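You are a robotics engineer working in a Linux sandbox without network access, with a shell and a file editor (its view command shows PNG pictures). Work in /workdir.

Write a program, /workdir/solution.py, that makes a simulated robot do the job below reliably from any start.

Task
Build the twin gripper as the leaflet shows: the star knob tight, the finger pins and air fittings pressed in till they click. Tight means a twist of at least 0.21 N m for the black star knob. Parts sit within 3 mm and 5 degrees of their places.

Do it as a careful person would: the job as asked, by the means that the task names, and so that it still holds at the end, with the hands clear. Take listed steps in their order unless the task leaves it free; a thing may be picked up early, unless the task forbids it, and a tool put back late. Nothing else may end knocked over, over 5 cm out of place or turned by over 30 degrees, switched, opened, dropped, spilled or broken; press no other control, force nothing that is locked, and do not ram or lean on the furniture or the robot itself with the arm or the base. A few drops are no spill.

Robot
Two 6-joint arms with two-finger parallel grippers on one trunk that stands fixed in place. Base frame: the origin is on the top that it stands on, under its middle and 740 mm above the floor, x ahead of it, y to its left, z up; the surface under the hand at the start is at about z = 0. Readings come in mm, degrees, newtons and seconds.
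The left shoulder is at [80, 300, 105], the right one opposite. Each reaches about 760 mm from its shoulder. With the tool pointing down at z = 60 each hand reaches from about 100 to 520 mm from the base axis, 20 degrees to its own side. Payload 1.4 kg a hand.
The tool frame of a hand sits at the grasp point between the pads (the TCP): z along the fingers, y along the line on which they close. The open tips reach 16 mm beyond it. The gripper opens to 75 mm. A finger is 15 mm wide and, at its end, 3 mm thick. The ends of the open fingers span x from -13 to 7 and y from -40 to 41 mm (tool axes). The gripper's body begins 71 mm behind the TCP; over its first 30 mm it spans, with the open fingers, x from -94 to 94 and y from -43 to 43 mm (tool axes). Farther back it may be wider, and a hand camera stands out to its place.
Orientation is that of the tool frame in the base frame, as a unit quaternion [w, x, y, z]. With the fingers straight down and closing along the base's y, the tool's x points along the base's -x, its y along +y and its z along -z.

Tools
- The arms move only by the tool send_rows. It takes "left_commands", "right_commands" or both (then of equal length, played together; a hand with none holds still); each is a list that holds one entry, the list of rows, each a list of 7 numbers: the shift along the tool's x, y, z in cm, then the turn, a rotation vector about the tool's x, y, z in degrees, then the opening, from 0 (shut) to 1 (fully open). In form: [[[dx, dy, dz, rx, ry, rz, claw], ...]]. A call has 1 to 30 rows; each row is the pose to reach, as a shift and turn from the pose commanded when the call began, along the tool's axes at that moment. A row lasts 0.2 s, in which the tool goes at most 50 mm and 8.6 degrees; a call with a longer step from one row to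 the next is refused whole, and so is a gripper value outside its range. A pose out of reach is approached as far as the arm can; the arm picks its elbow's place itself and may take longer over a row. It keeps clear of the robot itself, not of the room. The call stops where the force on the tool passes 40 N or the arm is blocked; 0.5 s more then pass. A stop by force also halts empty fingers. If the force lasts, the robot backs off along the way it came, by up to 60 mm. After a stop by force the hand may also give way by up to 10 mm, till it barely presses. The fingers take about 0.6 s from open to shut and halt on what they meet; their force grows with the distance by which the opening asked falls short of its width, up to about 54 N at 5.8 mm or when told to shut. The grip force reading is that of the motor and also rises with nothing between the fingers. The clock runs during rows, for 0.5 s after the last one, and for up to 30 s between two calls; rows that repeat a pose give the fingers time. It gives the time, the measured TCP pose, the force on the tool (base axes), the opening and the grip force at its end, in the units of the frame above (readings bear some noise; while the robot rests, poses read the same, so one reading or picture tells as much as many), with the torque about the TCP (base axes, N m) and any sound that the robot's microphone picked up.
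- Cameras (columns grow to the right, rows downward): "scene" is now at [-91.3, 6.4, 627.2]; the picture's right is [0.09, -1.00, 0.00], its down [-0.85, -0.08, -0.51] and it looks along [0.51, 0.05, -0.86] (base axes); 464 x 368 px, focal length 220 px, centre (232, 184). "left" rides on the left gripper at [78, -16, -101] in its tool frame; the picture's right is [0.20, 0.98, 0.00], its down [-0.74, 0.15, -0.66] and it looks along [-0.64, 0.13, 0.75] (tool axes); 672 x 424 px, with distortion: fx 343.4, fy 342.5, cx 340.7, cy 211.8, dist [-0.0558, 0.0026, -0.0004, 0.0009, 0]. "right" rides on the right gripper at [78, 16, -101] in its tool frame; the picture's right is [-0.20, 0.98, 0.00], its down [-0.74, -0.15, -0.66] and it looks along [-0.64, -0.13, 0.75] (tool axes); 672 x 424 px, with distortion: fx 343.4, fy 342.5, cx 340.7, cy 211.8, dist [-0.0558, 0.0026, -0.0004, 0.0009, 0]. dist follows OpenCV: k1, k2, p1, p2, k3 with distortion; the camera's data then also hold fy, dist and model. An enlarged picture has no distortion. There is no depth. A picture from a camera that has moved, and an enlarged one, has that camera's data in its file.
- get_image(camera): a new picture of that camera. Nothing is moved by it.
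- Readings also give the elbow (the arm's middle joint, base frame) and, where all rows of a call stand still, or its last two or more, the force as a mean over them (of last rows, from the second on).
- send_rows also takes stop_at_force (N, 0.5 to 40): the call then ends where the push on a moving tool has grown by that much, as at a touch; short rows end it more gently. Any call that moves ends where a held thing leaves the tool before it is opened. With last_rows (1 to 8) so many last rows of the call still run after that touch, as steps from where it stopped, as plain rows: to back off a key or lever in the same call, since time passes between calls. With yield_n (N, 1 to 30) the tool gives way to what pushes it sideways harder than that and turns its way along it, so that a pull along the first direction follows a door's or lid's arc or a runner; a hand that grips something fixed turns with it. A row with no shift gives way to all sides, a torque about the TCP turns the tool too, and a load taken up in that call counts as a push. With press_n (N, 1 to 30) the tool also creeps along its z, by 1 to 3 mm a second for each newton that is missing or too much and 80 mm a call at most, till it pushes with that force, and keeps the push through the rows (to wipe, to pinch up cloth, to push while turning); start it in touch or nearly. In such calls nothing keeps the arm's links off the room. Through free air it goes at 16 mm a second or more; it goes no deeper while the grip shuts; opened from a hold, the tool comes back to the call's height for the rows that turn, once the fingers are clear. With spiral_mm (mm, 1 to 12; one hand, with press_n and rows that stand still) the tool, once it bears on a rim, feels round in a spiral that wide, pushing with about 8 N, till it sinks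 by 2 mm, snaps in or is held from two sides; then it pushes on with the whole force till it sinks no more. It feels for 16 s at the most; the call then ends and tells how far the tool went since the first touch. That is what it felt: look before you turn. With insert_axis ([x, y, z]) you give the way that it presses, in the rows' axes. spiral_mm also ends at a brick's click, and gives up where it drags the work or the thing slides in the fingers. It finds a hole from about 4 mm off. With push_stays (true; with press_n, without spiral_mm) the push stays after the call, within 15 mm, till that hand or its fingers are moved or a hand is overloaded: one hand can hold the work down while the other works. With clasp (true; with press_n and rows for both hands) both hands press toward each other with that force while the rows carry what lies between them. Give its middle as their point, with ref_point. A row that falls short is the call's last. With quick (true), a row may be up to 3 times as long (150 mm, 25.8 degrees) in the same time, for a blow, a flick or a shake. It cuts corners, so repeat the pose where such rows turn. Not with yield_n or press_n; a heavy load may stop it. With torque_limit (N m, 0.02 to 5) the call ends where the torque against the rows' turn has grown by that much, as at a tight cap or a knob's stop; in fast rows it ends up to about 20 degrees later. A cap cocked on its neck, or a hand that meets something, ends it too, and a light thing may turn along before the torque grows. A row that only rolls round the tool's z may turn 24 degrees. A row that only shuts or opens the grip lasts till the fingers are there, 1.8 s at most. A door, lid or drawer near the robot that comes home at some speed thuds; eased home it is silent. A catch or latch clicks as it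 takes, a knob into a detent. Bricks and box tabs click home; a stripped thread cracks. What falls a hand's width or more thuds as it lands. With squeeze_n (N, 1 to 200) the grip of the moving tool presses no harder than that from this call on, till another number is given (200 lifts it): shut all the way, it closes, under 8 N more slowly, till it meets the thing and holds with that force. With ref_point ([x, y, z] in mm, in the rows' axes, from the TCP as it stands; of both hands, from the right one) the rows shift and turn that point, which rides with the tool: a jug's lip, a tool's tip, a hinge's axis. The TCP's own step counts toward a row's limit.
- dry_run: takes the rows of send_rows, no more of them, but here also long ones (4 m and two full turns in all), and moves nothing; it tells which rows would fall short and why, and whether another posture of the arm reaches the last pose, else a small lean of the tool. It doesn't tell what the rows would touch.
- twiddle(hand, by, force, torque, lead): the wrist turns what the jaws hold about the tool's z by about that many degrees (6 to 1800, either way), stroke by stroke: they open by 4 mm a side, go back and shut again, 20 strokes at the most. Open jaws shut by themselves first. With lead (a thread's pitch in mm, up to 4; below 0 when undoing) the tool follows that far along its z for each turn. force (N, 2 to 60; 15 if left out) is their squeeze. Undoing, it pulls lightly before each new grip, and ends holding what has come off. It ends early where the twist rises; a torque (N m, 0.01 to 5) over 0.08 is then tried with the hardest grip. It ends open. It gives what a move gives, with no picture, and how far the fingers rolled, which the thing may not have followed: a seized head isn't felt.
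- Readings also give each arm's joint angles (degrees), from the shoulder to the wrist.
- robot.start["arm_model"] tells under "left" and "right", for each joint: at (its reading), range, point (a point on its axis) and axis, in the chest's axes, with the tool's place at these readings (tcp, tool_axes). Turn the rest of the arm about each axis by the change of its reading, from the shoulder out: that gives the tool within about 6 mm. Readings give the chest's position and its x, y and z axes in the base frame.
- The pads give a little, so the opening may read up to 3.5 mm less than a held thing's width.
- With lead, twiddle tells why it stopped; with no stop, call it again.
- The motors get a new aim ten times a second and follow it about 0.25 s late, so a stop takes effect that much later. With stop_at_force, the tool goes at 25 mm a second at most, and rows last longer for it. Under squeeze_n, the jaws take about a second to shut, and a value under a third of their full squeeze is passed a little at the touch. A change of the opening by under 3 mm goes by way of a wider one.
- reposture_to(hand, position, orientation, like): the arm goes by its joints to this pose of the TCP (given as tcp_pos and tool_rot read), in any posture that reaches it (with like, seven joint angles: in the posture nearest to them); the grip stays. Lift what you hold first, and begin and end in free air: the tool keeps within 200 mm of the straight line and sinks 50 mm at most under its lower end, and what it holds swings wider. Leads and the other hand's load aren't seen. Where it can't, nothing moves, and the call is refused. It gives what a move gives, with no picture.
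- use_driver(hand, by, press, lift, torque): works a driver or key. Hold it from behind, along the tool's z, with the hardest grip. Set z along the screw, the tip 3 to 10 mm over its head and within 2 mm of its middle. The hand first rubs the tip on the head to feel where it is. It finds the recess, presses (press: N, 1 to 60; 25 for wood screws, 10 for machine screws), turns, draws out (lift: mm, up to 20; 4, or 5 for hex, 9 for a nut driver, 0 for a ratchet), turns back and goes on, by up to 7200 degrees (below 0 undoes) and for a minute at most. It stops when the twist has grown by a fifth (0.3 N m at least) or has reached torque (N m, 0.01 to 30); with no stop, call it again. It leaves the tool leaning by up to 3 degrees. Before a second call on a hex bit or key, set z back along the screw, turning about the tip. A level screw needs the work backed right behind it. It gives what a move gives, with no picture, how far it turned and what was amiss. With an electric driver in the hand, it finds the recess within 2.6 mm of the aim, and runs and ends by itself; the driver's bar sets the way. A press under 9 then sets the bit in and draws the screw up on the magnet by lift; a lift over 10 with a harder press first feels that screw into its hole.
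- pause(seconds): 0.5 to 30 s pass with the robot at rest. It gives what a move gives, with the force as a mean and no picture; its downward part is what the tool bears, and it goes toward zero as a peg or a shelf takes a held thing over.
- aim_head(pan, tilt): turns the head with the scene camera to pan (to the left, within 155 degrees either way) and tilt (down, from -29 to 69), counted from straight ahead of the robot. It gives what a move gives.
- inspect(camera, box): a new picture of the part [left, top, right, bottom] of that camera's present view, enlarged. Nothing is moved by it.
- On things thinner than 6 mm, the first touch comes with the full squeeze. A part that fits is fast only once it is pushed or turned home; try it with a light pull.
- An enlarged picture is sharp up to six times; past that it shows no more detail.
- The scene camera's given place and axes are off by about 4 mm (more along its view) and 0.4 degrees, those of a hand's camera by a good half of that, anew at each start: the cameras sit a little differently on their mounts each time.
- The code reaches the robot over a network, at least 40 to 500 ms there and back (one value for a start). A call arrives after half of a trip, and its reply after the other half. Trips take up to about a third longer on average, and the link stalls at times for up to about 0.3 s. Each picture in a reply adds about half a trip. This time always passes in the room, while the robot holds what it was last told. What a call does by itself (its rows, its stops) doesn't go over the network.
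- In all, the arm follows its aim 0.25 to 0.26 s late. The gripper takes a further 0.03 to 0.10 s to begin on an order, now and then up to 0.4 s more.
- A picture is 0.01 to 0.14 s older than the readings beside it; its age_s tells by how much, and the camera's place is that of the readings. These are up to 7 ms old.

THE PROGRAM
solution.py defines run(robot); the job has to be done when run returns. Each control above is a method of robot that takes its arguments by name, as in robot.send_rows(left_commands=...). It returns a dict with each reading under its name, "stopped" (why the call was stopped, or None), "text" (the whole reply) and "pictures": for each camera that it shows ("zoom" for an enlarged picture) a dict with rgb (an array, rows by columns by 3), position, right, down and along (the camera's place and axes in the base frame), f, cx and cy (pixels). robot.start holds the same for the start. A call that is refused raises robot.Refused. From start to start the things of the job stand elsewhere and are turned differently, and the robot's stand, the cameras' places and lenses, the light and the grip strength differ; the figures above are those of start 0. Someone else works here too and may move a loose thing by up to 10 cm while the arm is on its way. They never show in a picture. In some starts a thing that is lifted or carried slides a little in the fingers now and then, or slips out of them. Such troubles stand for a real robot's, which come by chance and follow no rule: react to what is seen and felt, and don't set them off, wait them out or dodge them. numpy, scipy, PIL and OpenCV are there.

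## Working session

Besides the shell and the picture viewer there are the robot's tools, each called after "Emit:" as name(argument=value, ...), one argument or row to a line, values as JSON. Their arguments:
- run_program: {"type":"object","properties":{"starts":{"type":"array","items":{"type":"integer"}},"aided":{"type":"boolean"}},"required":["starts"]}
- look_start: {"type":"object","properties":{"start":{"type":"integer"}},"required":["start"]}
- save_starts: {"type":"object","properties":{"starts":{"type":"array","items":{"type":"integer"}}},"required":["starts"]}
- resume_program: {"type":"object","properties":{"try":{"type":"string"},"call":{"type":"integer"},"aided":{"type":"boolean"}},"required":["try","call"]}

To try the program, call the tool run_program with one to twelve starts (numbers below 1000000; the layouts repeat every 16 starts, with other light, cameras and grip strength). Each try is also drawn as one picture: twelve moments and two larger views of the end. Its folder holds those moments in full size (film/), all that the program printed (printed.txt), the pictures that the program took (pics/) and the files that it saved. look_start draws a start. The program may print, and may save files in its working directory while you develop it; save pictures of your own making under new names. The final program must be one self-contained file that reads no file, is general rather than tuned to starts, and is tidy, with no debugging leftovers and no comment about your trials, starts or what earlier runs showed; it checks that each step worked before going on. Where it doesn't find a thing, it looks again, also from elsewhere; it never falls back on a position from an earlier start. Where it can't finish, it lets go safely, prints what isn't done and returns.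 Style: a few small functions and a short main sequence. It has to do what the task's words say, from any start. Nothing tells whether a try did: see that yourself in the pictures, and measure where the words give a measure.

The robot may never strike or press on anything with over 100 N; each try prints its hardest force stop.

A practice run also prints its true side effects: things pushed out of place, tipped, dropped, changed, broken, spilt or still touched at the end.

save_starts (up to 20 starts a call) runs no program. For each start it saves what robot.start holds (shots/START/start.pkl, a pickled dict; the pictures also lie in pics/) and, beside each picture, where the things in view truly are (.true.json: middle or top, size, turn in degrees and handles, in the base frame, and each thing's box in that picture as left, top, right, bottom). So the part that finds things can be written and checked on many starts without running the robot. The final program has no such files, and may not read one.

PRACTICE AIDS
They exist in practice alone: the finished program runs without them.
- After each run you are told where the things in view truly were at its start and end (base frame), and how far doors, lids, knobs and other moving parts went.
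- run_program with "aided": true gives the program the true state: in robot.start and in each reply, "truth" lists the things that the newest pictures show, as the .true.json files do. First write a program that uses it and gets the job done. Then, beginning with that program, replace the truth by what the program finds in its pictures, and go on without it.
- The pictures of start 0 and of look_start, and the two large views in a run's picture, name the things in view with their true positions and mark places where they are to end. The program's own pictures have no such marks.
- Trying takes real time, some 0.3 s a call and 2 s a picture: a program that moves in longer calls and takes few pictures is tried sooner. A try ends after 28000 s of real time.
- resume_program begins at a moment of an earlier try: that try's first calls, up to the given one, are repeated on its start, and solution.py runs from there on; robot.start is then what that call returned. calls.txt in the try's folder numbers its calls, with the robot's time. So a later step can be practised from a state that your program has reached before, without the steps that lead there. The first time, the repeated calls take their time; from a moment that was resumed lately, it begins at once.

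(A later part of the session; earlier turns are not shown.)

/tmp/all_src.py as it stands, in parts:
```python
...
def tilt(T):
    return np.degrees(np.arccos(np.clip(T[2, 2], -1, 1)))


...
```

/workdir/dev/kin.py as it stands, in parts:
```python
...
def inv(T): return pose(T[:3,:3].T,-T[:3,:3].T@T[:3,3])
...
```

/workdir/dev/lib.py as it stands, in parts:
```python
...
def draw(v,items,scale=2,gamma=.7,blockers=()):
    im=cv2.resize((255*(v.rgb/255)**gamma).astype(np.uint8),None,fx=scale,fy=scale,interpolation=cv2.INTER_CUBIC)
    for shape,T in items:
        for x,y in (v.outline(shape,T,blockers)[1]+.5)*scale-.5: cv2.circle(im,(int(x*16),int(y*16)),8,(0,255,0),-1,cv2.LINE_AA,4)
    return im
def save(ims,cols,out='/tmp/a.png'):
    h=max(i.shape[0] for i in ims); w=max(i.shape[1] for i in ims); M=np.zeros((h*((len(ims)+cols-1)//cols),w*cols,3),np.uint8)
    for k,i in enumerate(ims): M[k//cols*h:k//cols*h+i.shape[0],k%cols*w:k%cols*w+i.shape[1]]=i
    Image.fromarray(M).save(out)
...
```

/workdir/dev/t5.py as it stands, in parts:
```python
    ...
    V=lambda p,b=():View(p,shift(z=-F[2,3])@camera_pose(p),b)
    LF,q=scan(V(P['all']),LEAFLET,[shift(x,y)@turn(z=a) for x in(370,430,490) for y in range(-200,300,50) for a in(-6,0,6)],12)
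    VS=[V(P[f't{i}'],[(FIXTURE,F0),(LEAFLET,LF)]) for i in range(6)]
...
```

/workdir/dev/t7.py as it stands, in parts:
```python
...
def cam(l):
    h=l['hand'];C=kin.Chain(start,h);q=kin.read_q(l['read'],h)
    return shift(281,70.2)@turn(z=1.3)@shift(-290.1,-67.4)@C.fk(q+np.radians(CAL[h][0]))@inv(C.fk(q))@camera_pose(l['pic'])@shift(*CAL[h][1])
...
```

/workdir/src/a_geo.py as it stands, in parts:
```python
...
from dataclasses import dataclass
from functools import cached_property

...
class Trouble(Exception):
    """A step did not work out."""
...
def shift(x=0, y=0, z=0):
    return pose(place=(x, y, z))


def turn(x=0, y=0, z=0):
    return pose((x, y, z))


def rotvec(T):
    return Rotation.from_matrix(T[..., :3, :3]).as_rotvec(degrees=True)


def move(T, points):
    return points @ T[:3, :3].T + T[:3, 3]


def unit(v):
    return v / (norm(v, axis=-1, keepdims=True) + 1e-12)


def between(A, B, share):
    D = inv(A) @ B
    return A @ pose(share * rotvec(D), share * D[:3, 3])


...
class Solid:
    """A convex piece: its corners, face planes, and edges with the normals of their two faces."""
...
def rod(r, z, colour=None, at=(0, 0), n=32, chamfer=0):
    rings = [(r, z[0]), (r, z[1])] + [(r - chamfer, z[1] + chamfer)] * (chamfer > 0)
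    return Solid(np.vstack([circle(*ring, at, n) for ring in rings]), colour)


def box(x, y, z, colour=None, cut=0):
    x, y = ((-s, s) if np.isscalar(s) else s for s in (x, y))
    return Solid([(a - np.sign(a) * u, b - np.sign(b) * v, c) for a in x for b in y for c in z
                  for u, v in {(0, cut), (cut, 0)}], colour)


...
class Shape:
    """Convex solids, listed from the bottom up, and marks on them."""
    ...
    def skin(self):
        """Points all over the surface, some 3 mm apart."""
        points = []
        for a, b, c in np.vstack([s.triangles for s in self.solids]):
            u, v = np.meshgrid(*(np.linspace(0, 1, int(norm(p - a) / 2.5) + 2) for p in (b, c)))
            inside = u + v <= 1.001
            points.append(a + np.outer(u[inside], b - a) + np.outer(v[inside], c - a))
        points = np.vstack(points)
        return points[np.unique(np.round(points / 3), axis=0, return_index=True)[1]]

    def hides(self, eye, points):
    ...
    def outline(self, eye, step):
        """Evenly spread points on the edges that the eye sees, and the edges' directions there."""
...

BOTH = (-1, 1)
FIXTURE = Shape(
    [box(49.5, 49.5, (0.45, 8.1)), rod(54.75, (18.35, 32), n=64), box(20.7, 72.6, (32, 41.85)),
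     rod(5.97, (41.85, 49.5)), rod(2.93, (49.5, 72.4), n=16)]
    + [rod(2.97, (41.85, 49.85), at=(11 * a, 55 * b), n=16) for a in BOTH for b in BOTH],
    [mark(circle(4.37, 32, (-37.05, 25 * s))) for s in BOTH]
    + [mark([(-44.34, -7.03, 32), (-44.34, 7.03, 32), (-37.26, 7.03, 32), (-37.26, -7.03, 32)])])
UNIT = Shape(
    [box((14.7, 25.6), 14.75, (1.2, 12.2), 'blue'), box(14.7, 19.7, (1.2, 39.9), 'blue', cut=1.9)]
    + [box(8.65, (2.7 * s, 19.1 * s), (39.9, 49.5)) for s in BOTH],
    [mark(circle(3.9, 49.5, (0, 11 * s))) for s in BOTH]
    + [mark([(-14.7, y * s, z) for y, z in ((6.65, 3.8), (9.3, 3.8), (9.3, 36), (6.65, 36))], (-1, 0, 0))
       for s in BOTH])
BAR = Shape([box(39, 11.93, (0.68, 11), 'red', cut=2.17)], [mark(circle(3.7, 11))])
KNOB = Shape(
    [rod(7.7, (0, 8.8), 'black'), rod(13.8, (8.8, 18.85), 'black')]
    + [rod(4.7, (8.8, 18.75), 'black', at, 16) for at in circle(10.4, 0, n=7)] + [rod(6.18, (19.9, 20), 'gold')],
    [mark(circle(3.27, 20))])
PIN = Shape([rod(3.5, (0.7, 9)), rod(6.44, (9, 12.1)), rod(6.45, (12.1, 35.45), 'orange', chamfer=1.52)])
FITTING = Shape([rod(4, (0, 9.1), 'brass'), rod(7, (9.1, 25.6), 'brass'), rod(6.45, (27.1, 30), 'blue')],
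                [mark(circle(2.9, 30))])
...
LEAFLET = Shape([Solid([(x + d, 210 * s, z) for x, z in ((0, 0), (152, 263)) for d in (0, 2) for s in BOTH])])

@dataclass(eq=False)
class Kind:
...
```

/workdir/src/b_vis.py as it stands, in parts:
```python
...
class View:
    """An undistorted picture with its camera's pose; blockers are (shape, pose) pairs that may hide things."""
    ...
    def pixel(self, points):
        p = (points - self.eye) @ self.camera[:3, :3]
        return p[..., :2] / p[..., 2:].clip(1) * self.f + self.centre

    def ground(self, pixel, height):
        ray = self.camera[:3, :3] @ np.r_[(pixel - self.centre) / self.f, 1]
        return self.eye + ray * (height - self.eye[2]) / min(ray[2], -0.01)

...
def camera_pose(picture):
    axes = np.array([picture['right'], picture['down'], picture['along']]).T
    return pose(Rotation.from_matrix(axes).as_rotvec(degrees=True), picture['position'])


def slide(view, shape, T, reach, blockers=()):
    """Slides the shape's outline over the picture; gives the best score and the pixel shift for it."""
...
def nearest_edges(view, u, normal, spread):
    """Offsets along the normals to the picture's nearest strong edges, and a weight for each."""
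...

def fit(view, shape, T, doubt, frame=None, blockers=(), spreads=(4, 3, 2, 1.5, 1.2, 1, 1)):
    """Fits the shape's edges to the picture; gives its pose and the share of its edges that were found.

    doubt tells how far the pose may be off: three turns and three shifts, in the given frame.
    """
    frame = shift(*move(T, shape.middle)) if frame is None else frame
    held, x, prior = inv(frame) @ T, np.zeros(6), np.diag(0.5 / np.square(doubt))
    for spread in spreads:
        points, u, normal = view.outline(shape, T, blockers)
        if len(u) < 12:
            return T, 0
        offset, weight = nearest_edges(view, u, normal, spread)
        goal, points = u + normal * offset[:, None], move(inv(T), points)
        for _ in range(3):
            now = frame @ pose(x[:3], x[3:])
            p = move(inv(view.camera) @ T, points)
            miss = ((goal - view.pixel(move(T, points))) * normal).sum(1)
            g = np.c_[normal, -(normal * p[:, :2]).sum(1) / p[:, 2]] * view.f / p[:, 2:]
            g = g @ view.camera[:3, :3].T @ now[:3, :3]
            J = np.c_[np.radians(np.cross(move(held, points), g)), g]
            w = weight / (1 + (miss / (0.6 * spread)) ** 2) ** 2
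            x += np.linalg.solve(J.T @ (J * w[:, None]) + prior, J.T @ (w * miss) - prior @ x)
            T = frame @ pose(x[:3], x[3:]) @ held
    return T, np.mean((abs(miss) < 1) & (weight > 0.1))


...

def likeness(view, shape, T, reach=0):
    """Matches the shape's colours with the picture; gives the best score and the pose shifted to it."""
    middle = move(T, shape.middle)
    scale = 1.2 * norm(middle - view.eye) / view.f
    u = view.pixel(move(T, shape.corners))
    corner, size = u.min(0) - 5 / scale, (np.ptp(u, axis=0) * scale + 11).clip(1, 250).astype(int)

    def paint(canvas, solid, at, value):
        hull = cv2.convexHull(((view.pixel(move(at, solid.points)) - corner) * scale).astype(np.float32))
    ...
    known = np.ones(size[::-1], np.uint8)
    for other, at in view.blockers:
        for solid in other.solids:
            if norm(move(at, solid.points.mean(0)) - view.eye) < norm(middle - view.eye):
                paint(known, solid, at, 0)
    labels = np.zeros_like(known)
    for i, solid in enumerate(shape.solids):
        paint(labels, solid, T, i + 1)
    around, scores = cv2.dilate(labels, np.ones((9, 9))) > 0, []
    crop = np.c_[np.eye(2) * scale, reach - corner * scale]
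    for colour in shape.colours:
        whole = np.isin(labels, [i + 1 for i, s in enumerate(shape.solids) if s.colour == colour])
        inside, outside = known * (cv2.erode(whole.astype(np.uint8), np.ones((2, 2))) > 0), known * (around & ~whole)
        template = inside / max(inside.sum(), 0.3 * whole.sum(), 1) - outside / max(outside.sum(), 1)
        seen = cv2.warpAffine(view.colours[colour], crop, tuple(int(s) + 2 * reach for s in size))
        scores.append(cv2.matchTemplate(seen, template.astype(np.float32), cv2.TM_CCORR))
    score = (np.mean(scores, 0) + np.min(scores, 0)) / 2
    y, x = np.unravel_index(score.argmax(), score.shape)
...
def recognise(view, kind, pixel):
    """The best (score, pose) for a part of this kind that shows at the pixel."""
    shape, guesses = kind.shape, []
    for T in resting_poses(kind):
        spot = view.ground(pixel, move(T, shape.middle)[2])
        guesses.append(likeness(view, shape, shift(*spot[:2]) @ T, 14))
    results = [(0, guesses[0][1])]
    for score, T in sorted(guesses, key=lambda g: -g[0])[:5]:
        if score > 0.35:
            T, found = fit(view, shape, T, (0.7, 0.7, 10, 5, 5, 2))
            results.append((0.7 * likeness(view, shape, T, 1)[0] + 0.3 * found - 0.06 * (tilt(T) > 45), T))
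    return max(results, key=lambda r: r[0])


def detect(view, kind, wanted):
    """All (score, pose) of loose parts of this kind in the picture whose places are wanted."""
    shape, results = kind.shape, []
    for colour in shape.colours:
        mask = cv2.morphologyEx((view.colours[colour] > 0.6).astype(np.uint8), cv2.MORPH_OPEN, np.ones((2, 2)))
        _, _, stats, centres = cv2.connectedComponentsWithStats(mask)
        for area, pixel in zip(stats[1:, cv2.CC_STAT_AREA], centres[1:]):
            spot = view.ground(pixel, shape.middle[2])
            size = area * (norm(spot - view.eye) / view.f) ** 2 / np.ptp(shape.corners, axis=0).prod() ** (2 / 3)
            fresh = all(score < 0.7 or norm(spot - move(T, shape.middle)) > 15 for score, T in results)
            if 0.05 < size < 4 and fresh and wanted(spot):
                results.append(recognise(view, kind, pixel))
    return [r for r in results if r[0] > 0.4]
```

View /tmp/a.png

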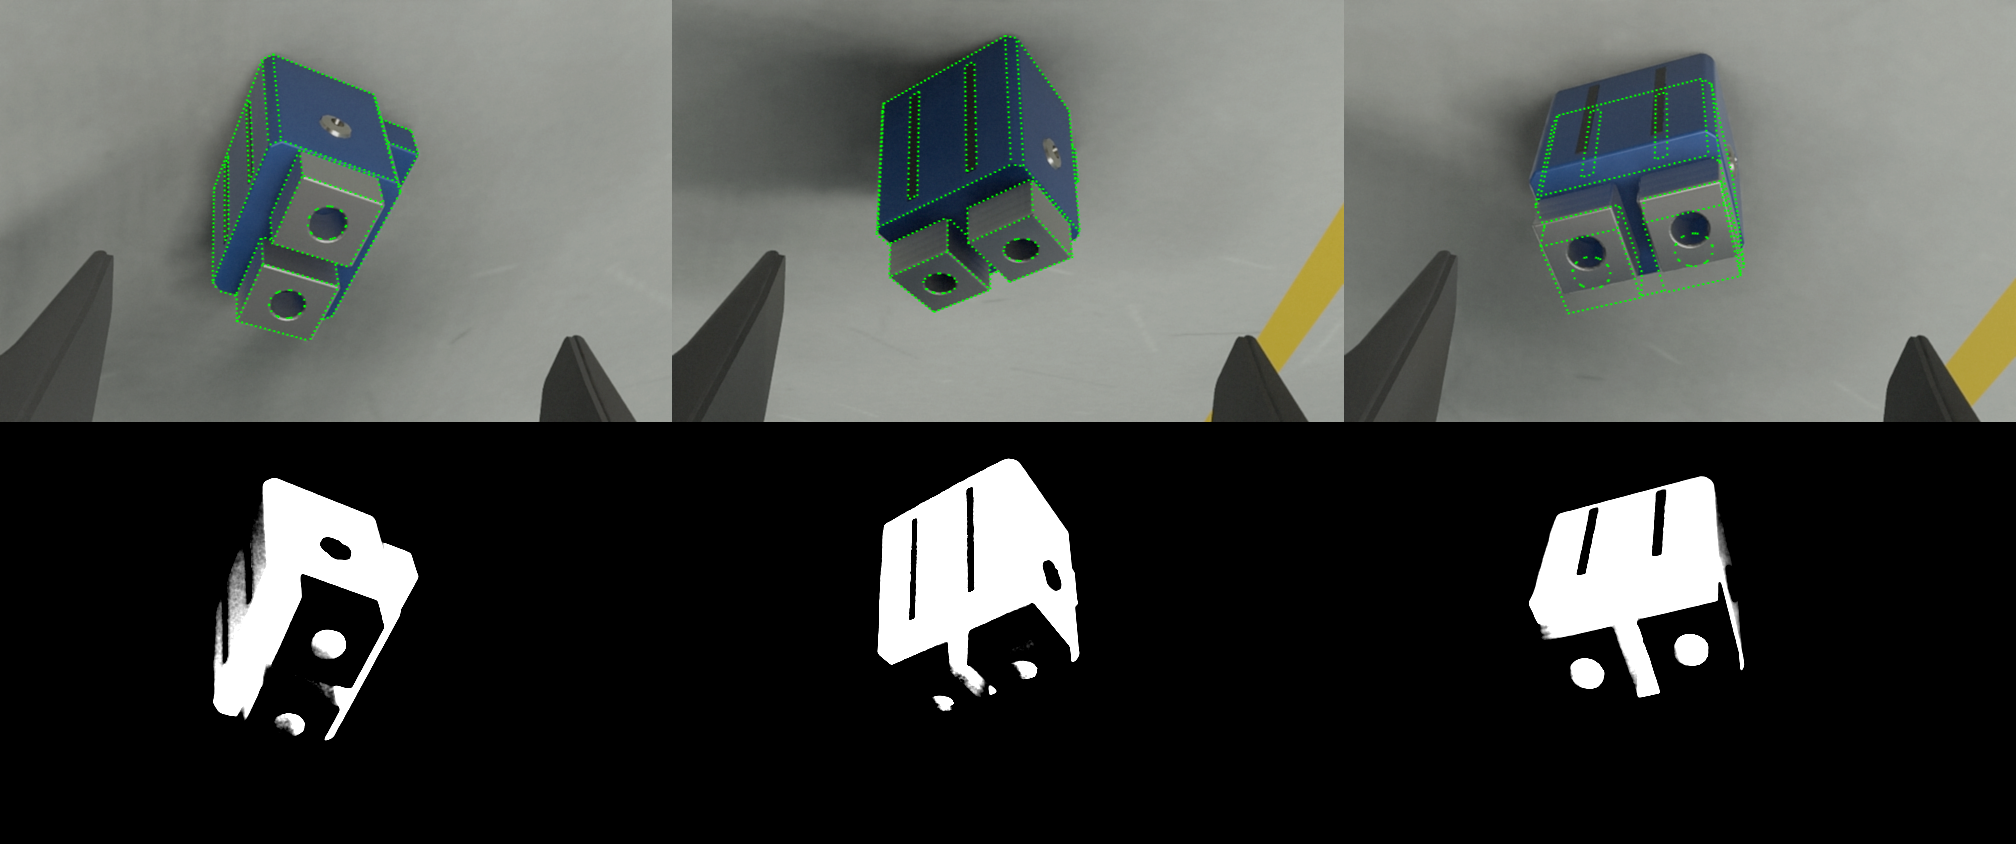

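```bash
cd /workdir && python3 - <<'E'
s=open('/workdir/src/a_geo.py').read()
a=s.index("@dataclass(eq=False)")
s=s[:a].rstrip()+'''
POLE = Shape([rod(60, (0, 40)), rod(35, (40, 400))])
SHOULDER = Shape([rod(65, (0, 200))])
PALM = box((-94, 96), 43, (-240, -71))


@lru_cache(None)
def fingers(width, whole=True):
    """The fingers in the tool frame at an opening: only their ends, or whole and with the gripper's body."""
    sections = [(14.5, -5.96, 5.73, 0, 2.93), (-13.09, -29.29, 6.37, 0.67, 7.4),    # z, far x, near x, inner y, outer y
                (-41.5, -53.08, 7.13, 2.15, 18.46), (-71, -82, 14, 2.15, 22)][:3 + whole]
    solids = []
    for s in BOTH:
        rings = [[(x, s * (width / 2 + y), z) for x, y in ((far, inner), (near, inner), (near, outer),
                                                           (max(far, -9.25), outer))]
                 for z, far, near, inner, outer in sections]
        solids += [Solid(a + b) for a, b in zip(rings, rings[1:])]
    return Shape(solids + [PALM] * whole)


@dataclass(eq=False)
class Kind:
    name: str
    shape: Shape
    period: float       # the turn about its axis after which it looks the same; 0 if it is round
    grips: tuple        # (turn about its axis, height of the finger ends, width between the pads)
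    seats: tuple        # its places on the fixture
    depth: float        # how far it sinks from the first possible touch to its seat
    lying: tuple = ()   # its poses on the table when it has fallen over


ROUND = range(0, 360, 15)
UNITS = Kind('gripper unit', UNIT, 360, ((90, 23, 29.4), (270, 23, 29.4), (0, 34, 39.4), (180, 34, 39.4)),
             tuple(shift(0, 55 * s, 41.85) @ turn(z=-90 * s) for s in BOTH), 9)
BARS = Kind('clamp bar', BAR, 180, ((0, 6.5, 23.9), (180, 6.5, 23.9)), (shift(z=54) @ turn(z=90),), 28)
KNOBS = Kind('star knob', KNOB, 360 / 7, tuple((a, 10, 30.5) for a in ROUND), (shift(z=65),), 9)
PINS = Kind('finger pin', PIN, 0, tuple((a, 20, 12.9) for a in ROUND),
            tuple(shift(11 * a, 55 * b, 82.4) for a in BOTH for b in BOTH), 9, (shift(z=6.45) @ turn(y=90),))
FITTINGS = Kind('air fitting', FITTING, 0, tuple((a, 17, 14) for a in ROUND),
                tuple(shift(-37.05, 25 * s, 22.9) for s in BOTH), 9, (shift(z=7) @ turn(y=90),))
KINDS = UNITS, BARS, KNOBS, PINS, FITTINGS
'''
s=s.replace("from functools import cached_property","from functools import cached_property, lru_cache")
s=s.replace('''def unit(v):''','''def twist(T):
    return np.concatenate([rotvec(T), T[..., :3, 3]], -1)


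def unit(v):''')
s=s.replace('''        """Points all over the surface, some 3 mm apart."""
        points = []
        for a, b, c in np.vstack([s.triangles for s in self.solids]):
            u, v = np.meshgrid(*(np.linspace(0, 1, int(norm(p - a) / 2.5) + 2) for p in (b, c)))
            inside = u + v <= 1.001
            points.append(a + np.outer(u[inside], b - a) + np.outer(v[inside], c - a))
        points = np.vstack(points)
        return points[np.unique(np.round(points / 3), axis=0, return_index=True)[1]]
''','''        """Points all over the surface, some 3 mm apart, or 9 mm on large solids."""
        clouds = []
        for solid in self.solids:
            step, points = 9 if np.ptp(solid.points, axis=0).max() > 170 else 3, []
            for a, b, c in solid.triangles:
                u, v = np.meshgrid(*(np.linspace(0, 1, int(1.2 * norm(p - a) / step) + 2) for p in (b, c)))
                inside = u + v <= 1.001
                points.append(a + np.outer(u[inside], b - a) + np.outer(v[inside], c - a))
            points = np.vstack(points)
            clouds.append(points[np.unique(np.round(points / step), axis=0, return_index=True)[1]])
        return np.vstack(clouds)
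''')
s=s.replace('''

BOTH = (-1, 1)''','''

def join(things):
    """One shape made of several (shape, pose) pairs."""
    solids = [Solid(move(T, s.points), s.colour) for shape, T in things for s in shape.solids]
    return Shape(solids, [m @ T[:3, :3].T + np.outer((1, 1, 0, 0), T[:3, 3]) for shape, T in things for m in shape.marks])


BOTH = (-1, 1)''')
open('/workdir/src/a_geo.py','w').write(s)

s=open('/workdir/src/b_vis.py').read()
a=s.index("def fit("); b=s.index("def likeness(")
s=s[:a]+'''def fit(views, shape, T, doubt, frame=None, start=None, blockers=(), rough=1.5):
    """Fits the shape's edges to the pictures; gives its pose and the share of its edges that were found.

    doubt tells how far the pose T may be off: three turns and three shifts, in the given frame.
    The search begins at start, which may be off by rough mm.
    """
    frame = shift(*move(T, shape.middle)) if frame is None else frame
    held, prior = inv(frame) @ T, np.diag(0.5 / np.square(doubt))
    T = T if start is None else start
    x = twist(inv(frame) @ T @ inv(held))
    for share in (1, 0.7, 0.5, 0.3, 0.2, 0.1, 0, 0):
        matches = []
        for view in views:
            points, u, normal = view.outline(shape, T, blockers)
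            spread = 1 + share * np.clip(rough * view.f / norm(frame[:3, 3] - view.eye), 2.5, 12)
            if len(u) > 12:
                offset, weight = nearest_edges(view, u, normal, spread)
                matches.append((view, move(inv(T), points), u + normal * offset[:, None], normal, weight, spread))
        if not matches:
            return T, 0
        for _ in range(3):
            H, b, found = prior, -prior @ x, []
            for view, points, goal, normal, weight, spread in matches:
                p = move(inv(view.camera) @ T, points)
                miss = ((goal - view.pixel(move(T, points))) * normal).sum(1)
                g = np.c_[normal, -(normal * p[:, :2]).sum(1) / p[:, 2]] * view.f / p[:, 2:]
                g = g @ view.camera[:3, :3].T @ (frame @ pose(x[:3]))[:3, :3]
                J = np.c_[np.radians(np.cross(move(held, points), g)), g]
                w = weight / (1 + (miss / (0.7 * spread)) ** 2) ** 2
                H, b = H + J.T @ (J * w[:, None]), b + J.T @ (w * miss)
                found += list((abs(miss) < 1.2) & (weight > 0.1))
            x += np.linalg.solve(H, b)
            T = frame @ pose(x[:3], x[3:]) @ held
    return T, np.mean(found)


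def track(views, shape, T, doubt, reach, frame=None, turns=((0, 0, 0),), blockers=()):
    """Like fit, for a shape that may be off by reach mm and by one of the turns."""
    view, frame = views[0], shift(*move(T, shape.middle)) if frame is None else frame
    guesses = []
    for angles in turns:
        U = frame @ pose(angles) @ inv(frame) @ T
        middle = move(U, shape.middle)
        score, step = slide(view, shape, U, reach * view.f / norm(middle - view.eye), blockers)
        ray = unit(view.ray(view.pixel(middle) + step))
        guesses.append((score, shift(*view.eye + ray * norm(middle - view.eye) - middle) @ U))
    starts = [T] + [U for _, U in sorted(guesses, key=lambda g: -g[0])[:2]]
    return max((fit(views, shape, T, doubt, frame, U, blockers) for U in starts), key=lambda f: f[1])


def scan(view, shape, guesses, reach):
    """The best (score, pose) by its edges for a shape that stands within reach pixels of a guess."""
    results = []
    for T in guesses:
        score, step = slide(view, shape, T, reach)
        middle = move(T, shape.middle)
        results.append((score, shift(*view.ground(view.pixel(middle) + step, middle[2]) - middle) @ T))
    fits = [fit([view], shape, T, (0.5, 0.5, 10, 10, 10, 6))[0] for _, T in sorted(results, key=lambda r: -r[0])[:4]]
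    return max(((slide(view, shape, T, 0)[0], T) for T in fits), key=lambda f: f[0])


'''+s[b:]
s=s.replace('''    def ground(self, pixel, height):
        ray = self.camera[:3, :3] @ np.r_[(pixel - self.centre) / self.f, 1]
''','''    def ray(self, pixel):
        return self.camera[:3, :3] @ np.r_[(pixel - self.centre) / self.f, 1]

    def ground(self, pixel, height):
        ray = self.ray(pixel)
''')
s=s.replace("shift(*spot[:2]) @ T, 14))","shift(*spot[:2]) @ T, 26))").replace("fit(view, shape, T, (0.7","fit([view], shape, T, (0.7")
open('/workdir/src/b_vis.py','w').write(s)
E
sed -i '/^ims=\[\]/,$d' dev/t7.py; python3 dev/t7.py | head -2
cat > src/c_arm.py <<'E'


# ---------------------------------------------------------------- arms

JOINTS = [0, 1, 3, 4, 5, 6]
OPEN = 75


def enlarge(robot, camera, box):
    return robot.inspect(camera=camera, box=[float(b) for b in box])['pictures']['zoom']


class Arm:
    """An arm and its camera. Its poses and joint angles are true ones: readings are corrected for its errors."""

    def __init__(self, robot, side):
        self.robot, self.side, self.reading = robot, side, robot.start
        self.sign = 1 if side == 'left' else -1
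        model, chest = robot.start['arm_model'][side], np.array(robot.start['chest axes']).T
        self.zero, self.limits = (np.radians(np.array(model[key])[JOINTS]) for key in ('at', 'range'))
        self.points = np.array(model['point'])[JOINTS] @ chest.T + robot.start['chest position']
        self.axes = unit(np.array(model['axis'])[JOINTS] @ chest.T)
        self.tool = pose(Rotation.from_matrix(chest @ np.array(model['tool_axes']).T).as_rotvec(degrees=True),
                         chest @ model['tcp'] + robot.start['chest position'])
        self.base = np.r_[self.points[0, :2], 0]
        self.offsets, self.stand, self.lens = np.zeros(6), np.eye(4), np.eye(4)
        self.mount = inv(self.read_pose()) @ camera_pose(robot.start['pictures'][side])
        self.opening, self.load, self.grip = OPEN, None, None

    def chain(self, q):
        """Tool poses for joint angles, and the twists of the joints at the tool."""
        T, points, axes = np.broadcast_to(np.eye(4), q.shape[:-1] + (4, 4)), [], []
        for point, axis, angle in zip(self.points, self.axes, (q - self.zero).T):
            points.append(T[..., :3, :3] @ point + T[..., :3, 3])
            axes.append(T[..., :3, :3] @ axis)
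            K = np.zeros((4, 4))
            K[:3] = np.c_[np.cross(np.eye(3), axis), np.cross(point, axis)]
            T = T @ (np.eye(4) + np.multiply.outer(np.sin(angle), K) + np.multiply.outer(1 - np.cos(angle), K @ K))
        T, points, axes = T @ self.tool, np.stack(points, -2), np.stack(axes, -2)
        return T, np.concatenate([np.degrees(axes), np.cross(axes, T[..., None, :3, 3] - points)], -1)

    def forward(self, q):
        return self.stand @ self.chain(q)[0]

    def inverse(self, goals):
        """Joint angles for tool poses, and the degrees left to the nearest joint limit (negative: out of reach)."""
        goals = inv(self.stand) @ np.reshape(goals, (-1, 4, 4))
        q, weight = np.tile(np.radians([0, 20, 90, 70, 90, 0]), (len(goals), 1)), np.array([3, 3, 3, 1, 1, 1])
        q[:, 0] = np.arctan2(*(goals[:, :3, 3] - 150 * goals[:, :3, 2] - self.base).T[1::-1]) * self.axes[0, 2]
        for _ in range(25):
            T, J = self.chain(q)
            miss = weight * np.c_[rotvec(goals @ inv(T)), goals[:, :3, 3] - T[:, :3, 3]]
            J = J * weight
            step = np.linalg.solve(J @ J.transpose(0, 2, 1) + 30 * np.eye(6), J @ miss[..., None])[..., 0]
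            q = q + step / np.maximum(1, abs(step).max(1) / 0.5)[:, None]
            if abs(miss).max() < 0.02:
                break
        q = (q + np.pi) % (2 * np.pi) - np.pi
        margin = np.degrees(np.minimum(q - self.limits[:, 0], self.limits[:, 1] - q) - abs(self.offsets)).min(1)
        return q, np.where(abs(miss).max(1) < 0.5, np.minimum(margin, np.degrees(q[:, 2]) - 20), -1)

    def read(self, name):
        return self.reading[f'{self.side}_{name}']

    def read_pose(self):
        w, *xyz = self.read('tool_rot')
        return pose(Rotation.from_quat([*xyz, w]).as_rotvec(degrees=True), self.read('tcp_pos'))

    def joints(self):
        return np.radians(np.array(self.read('joint angles'))[JOINTS]) + self.offsets

    def correction(self, q):
        """Takes a tool pose as it is read, near the joint angles q, to the true one."""
        return self.forward(q) @ inv(self.chain(q - self.offsets)[0])

    def pose(self):
        return self.correction(self.joints()) @ self.read_pose()

    def hand(self):
        """The hand and what it holds, as (shape, pose in the tool frame) pairs."""
        hand = [(fingers(round(self.read('grip_width'))), np.eye(4))]
        return hand + ([(self.load.kind.shape, self.grip)] if self.load else [])

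    def rows(self, path):
        steps = twist(inv(self.read_pose()) @ self.chain(np.array(path) - self.offsets)[0])
        return [[*map(float, s[3:] / 10), *map(float, s[:3]), self.opening / OPEN] for s in steps]

    def send(self, rows, **options):
        self.reading = self.robot.send_rows(**{f'{self.side}_commands': [rows]}, **options)
        if not options and (self.reading['stopped'] or 'out of reach' in self.reading['text']):
            raise Trouble(f"the {self.side} arm was held up ({self.reading['stopped'] or 'out of reach'})")

    def still(self, count=1):
        return [[0, 0, 0, 0, 0, 0, self.opening / OPEN]] * count

    def set_opening(self, opening):
        if opening != self.opening:
            self.opening = float(min(opening, OPEN))
            self.send(self.still(2))

    def follow(self, corners, speed=30):
        """Goes through the joint angles at speed mm a row, and slowly at both ends."""
        corners = np.array([self.joints(), *corners])
        dense = np.vstack([np.linspace(a, b, 30) for a, b in zip(corners, corners[1:])])
        T = self.forward(dense)
        steps = twist(inv(T[:-1]) @ T[1:])
        way = np.cumsum(np.r_[0, np.maximum(norm(steps[:, :3], axis=1) / 6, norm(steps[:, 3:], axis=1) / speed)])
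        times = np.linspace(0, way[-1] + 2, int(way[-1]) + 4)[1:]
        done = way[-1] * np.interp(times, [0, 1, 2, way[-1] + 2], [0, 0.2, 1, way[-1] + 1]) / (way[-1] + 1)
        path = np.array([np.interp(done, way, q) for q in dense.T]).T
        for part in np.array_split(path, -(-len(path) // 24)):
            rows = self.rows(part)
            self.send(self.rows([(self.joints() + part[0]) / 2]) + rows if part is not path[:1] else rows)

    def nudge(self, goal, speed=8):
        """Goes straight to a pose nearby."""
        now = self.pose()
        step = twist(inv(now) @ goal)
        count = int(max(norm(step[:3]) / 3, norm(step[3:]) / speed)) + 1
        steps = np.outer(np.arange(1, count + 1) / count, step)
        q, margin = self.inverse([now @ pose(s[:3], s[3:]) for s in steps])
        if margin.min() < 0:
            raise Trouble(f'the {self.side} arm cannot get there')
        for part in np.array_split(q, -(-count // 24)):
            self.send(self.rows(part))

    def settle(self, goal, within, point=np.zeros(3), tries=10):
        """Corrects the joints' sag and friction till a point of the tool is within so many mm of its goal."""
        for _ in range(tries):
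            now = self.pose()
            miss = move(goal, point) - move(now, point)
            note('settle', miss, rotvec(goal @ inv(now)))  # dev
            if norm(miss * (1, 1, 0.6)) < within and norm(rotvec(inv(now) @ goal)) < 1.5 * within:
                return
            self.nudge(between(now, goal, 1 if norm(miss) > 4 else 0.8))

    def look(self, points=None, blockers=()):
        """A picture from the hand camera, enlarged round the points if some are given."""
        lens, tool = self.robot.start['pictures'][self.side], self.pose()
        size = np.array(lens['rgb'].shape[1::-1])
        low, high = 0 * size, size
        if points is not None:
            p = move(inv(tool @ self.mount @ self.lens), points)
            u = p[:, :2] / p[:, 2:].clip(1) * lens['f'] + (lens['cx'], lens['cy'])
            half = size / 2 * np.clip(((np.ptp(u, axis=0) + 50) / size).max(), 0.25, 1)
            middle = np.clip((u.min(0) + u.max(0)) / 2, half, size - half)
            low, high = middle - half, middle + half
        picture = enlarge(self.robot, self.side, [*low, *high])
        camera = self.correction(self.joints()) @ camera_pose(picture) @ self.lens
        view = View(picture, camera, blockers)
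        view.tool = camera @ inv(self.mount @ self.lens)
        return view
E
python3 - <<'E'
exec(open('/workdir/dev/lib.py').read())
class R: start=pickle.load(open('/workdir/shots/0/start.pkl','rb'))
for h in('left','right'):
    a=Arm(R,h); print(a.axes,a.base,a.mount,a.pose()[:3,3],a.forward(a.joints())[:3,3])
    t=time.time(); G=[shift(280,70,80)@turn(z=z)@turn(y=180-l) for z in ROUND for l in(0,10,20,30)]; q,m=a.inverse(G); print(m.reshape(-1,4).T.round(),time.time()-t)
print(len(fingers(30).skin),len(FIXTURE.skin),len(LEAFLET.skin))
E
```

```text
unitA 86(261.2,337.1,-0.2,t0.9,37) | 78(260.4,336.6,-0.2,t1.0,37) | 73(251.9,329.1,-0.4,t1.2,217) | 78(261.0,334.6,-0.5,t0.9,36) | 76(261.2,335.3,-1.3,t0.4,36) | 61(264.3,335.0,4.8,t1.7,36) 1.6
unitB 84(186.0,198.5,0.5,t0.8,144) | 85(185.3,198.4,0.6,t0.7,144) | 91(184.9,198.9,0.6,t2.1,144) | 91(185.0,199.0,0.6,t2.1,144) | 90(185.0,199.0,0.6,t2.1,144) | 86(184.8,197.8,-0.6,t2.2,144) 1.3
[[ 0.    0.   -1.  ]
 [ 0.01  1.    0.  ]
 [ 0.01  1.    0.  ]
 [ 0.01  1.    0.  ]
 [ 1.   -0.01 -0.04]
 [ 0.04  0.    1.  ]] [ 59.7 300.1   0. ] [[   0.2    -0.74   -0.64   78.73]
 [   0.98    0.15    0.13  -16.46]
 [  -0.     -0.66    0.76 -101.02]
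 [   0.      0.      0.      1.  ]] [393.3 296.8 111.6] [392.67 296.86 111.4 ]
[[ 20.  21.  21.  22.  20.   4. -12. -29. -46. -61. -43. -26.  -9.   7.  22.  22.  21.  20.  20.  19.  19.  19.  19.  19.]
 [ 28.  26.  23.  21.  14.  -1. -17. -32. -48. -61. -45. -30. -14.   1.  17.  21.  24.  26.  28.  30.  31.  31.  30.  29.]
 [ 36.  31.  25.  19.   8.  -7. -22. -36. -50. -61. -47. -34. -19.  -5.  11.  20.  26.  32.  36.  40.  42.  43.  42.  39.]
 [ 43.  35.  26.  16.   1. -14. -27. -40. -52. -61. -50. -38. -25. -11.   4.  18.  27.  36.  44.  50.  52.  52.  53.  49.]] 0.011369705200195312
[[ 0.    0.    1.  ]
 [-0.01  1.    0.  ]
 [-0.01  1.    0.  ]
 [-0.01  1.    0.  ]
 [-1.   -0.01  0.04]
 [-0.04  0.   -1.  ]] [  59.7 -299.9    0. ] [[  -0.21   -0.74   -0.64   78.38]
 [   0.98   -0.15   -0.14   16.87]
 [   0.     -0.66    0.76 -101.78]
 [   0.      0.      0.      1.  ]] [ 396.7 -296.9  118.6] [ 396.45 -296.7   118.91]
[[  6.   4.   2.   0.  -0.   0.   2.   4.   6.   8.  11.  12.   3. -13. -30. -46. -61. -44. -28. -12.   4.  12.  10.   8.]
 [ 15.  17.  18.  19.  20.  19.  18.  17.  15.  12.  10.   7.  -1. -17. -32. -47. -61. -46. -31. -15.   0.   8.  10.  13.]
 [ 23.  29.  33.  36.  36.  35.  33.  28.  22.  16.   8.   1.  -6. -21. -35. -49. -61. -48. -34. -19.  -5.   2.   9.  16.]
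 [ 31.  40.  47.  51.  52.  51.  46.  39.  30.  18.   6.  -7. -19.  -1.  -1.  -1.  -1.  -1.  -1. -35. -18.  -6.   7.  19.]] 0.02986001968383789
4471 7172 2104
```

```bash
cd /workdir && cat > /tmp/t.py <<'E'
exec(open('/workdir/dev/t7.py').read().split('for tag,k,xy')[0])
for i in(2,5):
    l=D[f'unitA{i}']; v=View(l['pic'],cam(l))
    for T0 in(shift(261,336.5)@turn(z=36.5),shift(256,333)@turn(z=36.5),shift(256,333)@turn(z=216.5)):
        sc,T=likeness(v,UNIT,T0,26); T1,q=fit([v],UNIT,T,(0.7, 0.7, 10, 5, 5, 2)); print(i,sc,T[:3,3],q,likeness(v,UNIT,T1,1)[0],T1[:3,3],v.eye)
E
python3 /tmp/t.py
```

```text
2 0.8322316 [255.49 332.04  -0.  ] 0.8145580589254766 0.8617431 [255.65 332.3   -0.43] [106.46 319.89 167.76]
2 0.852693 [256.04 332.2   -0.  ] 0.8162911611785095 0.8617401 [255.65 332.3   -0.43] [106.46 319.89 167.76]
2 0.74060977 [257.14 332.26  -0.  ] 0.6822262118491921 0.7480704 [255.72 332.45  -0.44] [106.46 319.89 167.76]
5 0.73809737 [260.48 332.85  -0.  ] 0.3149171270718232 0.76509947 [259.7  330.99   3.14] [169.9  306.07 195.53]
5 0.7457011 [262.03 332.62  -0.  ] 0.31868131868131866 0.7547765 [259.49 331.05   4.9 ] [169.9  306.07 195.53]
5 0.6974596 [261.47 333.25  -0.  ] 0.37565217391304345 0.7045485 [264.7  334.16  -4.5 ] [169.9  306.07 195.53]
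```

```bash
cd /workdir && cat >> /tmp/t.py <<'E'
ims=[]
for T in (shift(256,333)@turn(z=36.5),shift(262,332.6)@turn(z=36.5)):
    print(likeness(v,UNIT,T,0)[0]); ims.append(draw(v,[(UNIT,T)],1)[:340,130:470])
T,q=track([v],UNIT,shift(256,333)@turn(z=36.5),(2,2,5,5,5,5),10); print(T[:3,3],q,likeness(v,UNIT,T,0)[0]); ims.append(draw(v,[(UNIT,T)],1)[:340,130:470])
save(ims,3)
E
python3 /tmp/t.py | tail -3
```

```text
0.5979338
0.698693
[255.64 331.23  -0.47] 0.9371534195933456 0.6924627
```

View /tmp/a.png

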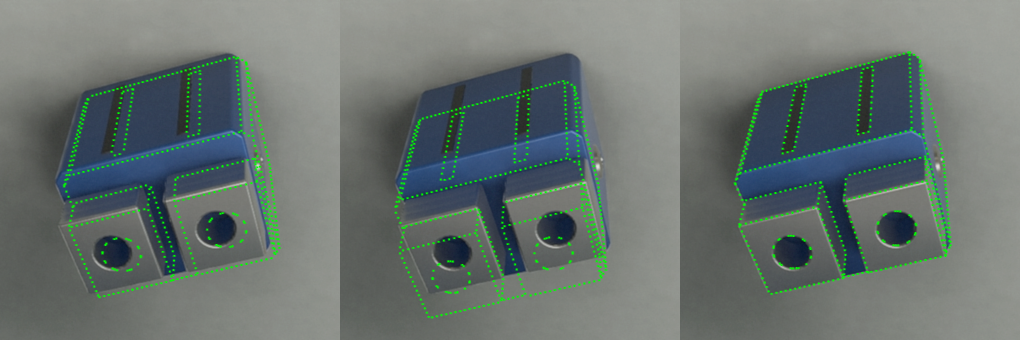

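```bash
cd /workdir && python3 - <<'E'
s=open('/workdir/src/b_vis.py').read()
a=s.index("    results = [(0, guesses[0][1])]"); b=s.index("def detect(")
s=s[:a]+'''    results, tried = [(0, guesses[0][1])], []
    for score, T in sorted(guesses, key=lambda g: -g[0]):
        if score > 0.35 and len(tried) < 4 and all(norm(rotvec(inv(U) @ T)) > 0.06 * (kind.period or 999) for U in tried):
            tried.append(T)
            T, found = track([view], shape, T, (0.7, 0.7, 10, 5, 5, 2), 7)
            results.append((0.6 * likeness(view, shape, T, 1)[0] + 0.4 * found - 0.06 * (tilt(T) > 45), T))
    return max(results, key=lambda r: r[0])


'''+s[b:]
s=s.replace('''    around, scores = cv2.dilate(labels, np.ones((9, 9))) > 0, []
''','''    known[np.isin(labels, [i + 1 for i, s in enumerate(shape.solids) if not s.colour])] = 0
    around, scores = cv2.dilate(labels, np.ones((9, 9))) > 0, []
''')
open('/workdir/src/b_vis.py','w').write(s)
E
python3 dev/t7.py | cut -c1-230; sed -i 's/LF,q=scan/q,LF=scan/' dev/t5.py; python3 dev/t5.py | sed -E 's/ !4[0-9]L?\([-0-9,]*\)//g'
```

```text
unitA 92(261.2,337.1,-0.2,t0.9,37) | 86(260.4,336.6,-0.2,t0.9,37) | 89(260.6,335.6,-0.4,t1.3,37) | 86(261.0,334.6,-0.5,t0.9,36) | 85(261.1,335.0,-0.2,t0.2,37) | 91(260.5,334.4,-0.5,t1.1,37) 2.4
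unitB 92(186.0,198.5,0.5,t0.8,144) | 94(185.3,198.4,0.7,t0.5,144) | 92(184.5,199.2,1.3,t0.4,144) | 92(184.5,199.3,1.3,t0.4,144) | 92(184.5,199.3,1.2,t0.4,144) | 94(183.7,198.1,1.4,t0.5,144) 2.5
bar 98(391.2,-53.5,-2.6,t1.0,114) | 99(390.2,-50.9,-3.2,t0.5,114) | 98(391.4,-49.7,-3.9,t1.0,114) | 99(388.5,-50.6,-2.9,t0.9,114) | 98(388.4,-51.3,-3.3,t0.6,114) | 97(390.5,-52.0,-3.8,t0.5,114) 1.6
knob 69(410.9,55.1,-0.1,t0.4,3) | 68(409.7,55.1,0.4,t0.3,3) | 69(410.3,54.9,0.4,t0.4,3) | 75(408.6,53.9,0.8,t0.2,3) 2.9
pin 95(156.4,-225.5,-0.6,t0.8) | 96(155.6,-225.3,-0.7,t1.0) | 96(155.6,-225.3,-0.7,t1.0) | 97(155.6,-225.3,-0.7,t1.0) | 95(157.2,-225.6,0.2,t0.8) | 92(155.3,-225.9,-0.2,t0.4) 1.8
fit 86(205.9,137.0,0.2,t0.4) | 85(206.2,137.4,0.3,t0.5) | 66(206.9,137.3,-0.2,t0.5) | 77(206.0,137.5,-0.3,t0.3) | 86(205.7,137.4,-0.7,t0.6) | 86(205.2,137.1,0.2,t0.3) 1.6
fit  | 92(244.4,148.2,0.8,t0.1) | 96(243.7,149.0,1.1,t0.4) |  | 72(243.7,146.7,-0.3,t0.4) | 91(243.1,147.3,0.6,t0.1) 1.1Traceback (most recent call last):
  File "/workdir/dev/t5.py", line 18, in <module>
    line.append(f"{'' if i else k.name.split()[-1][:3]+':'}{'!' if i>=k.count else ''}{sc*100:.0f}{'L' if tilt(T)>30 else ''}"+(e if c else f'({m[0]:.0f},{m[1]:.0f})' if sc<.7 or i>=k.count else ''))
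                                                                      ^^^^^^^
AttributeError: 'Kind' object has no attribute 'count'
```

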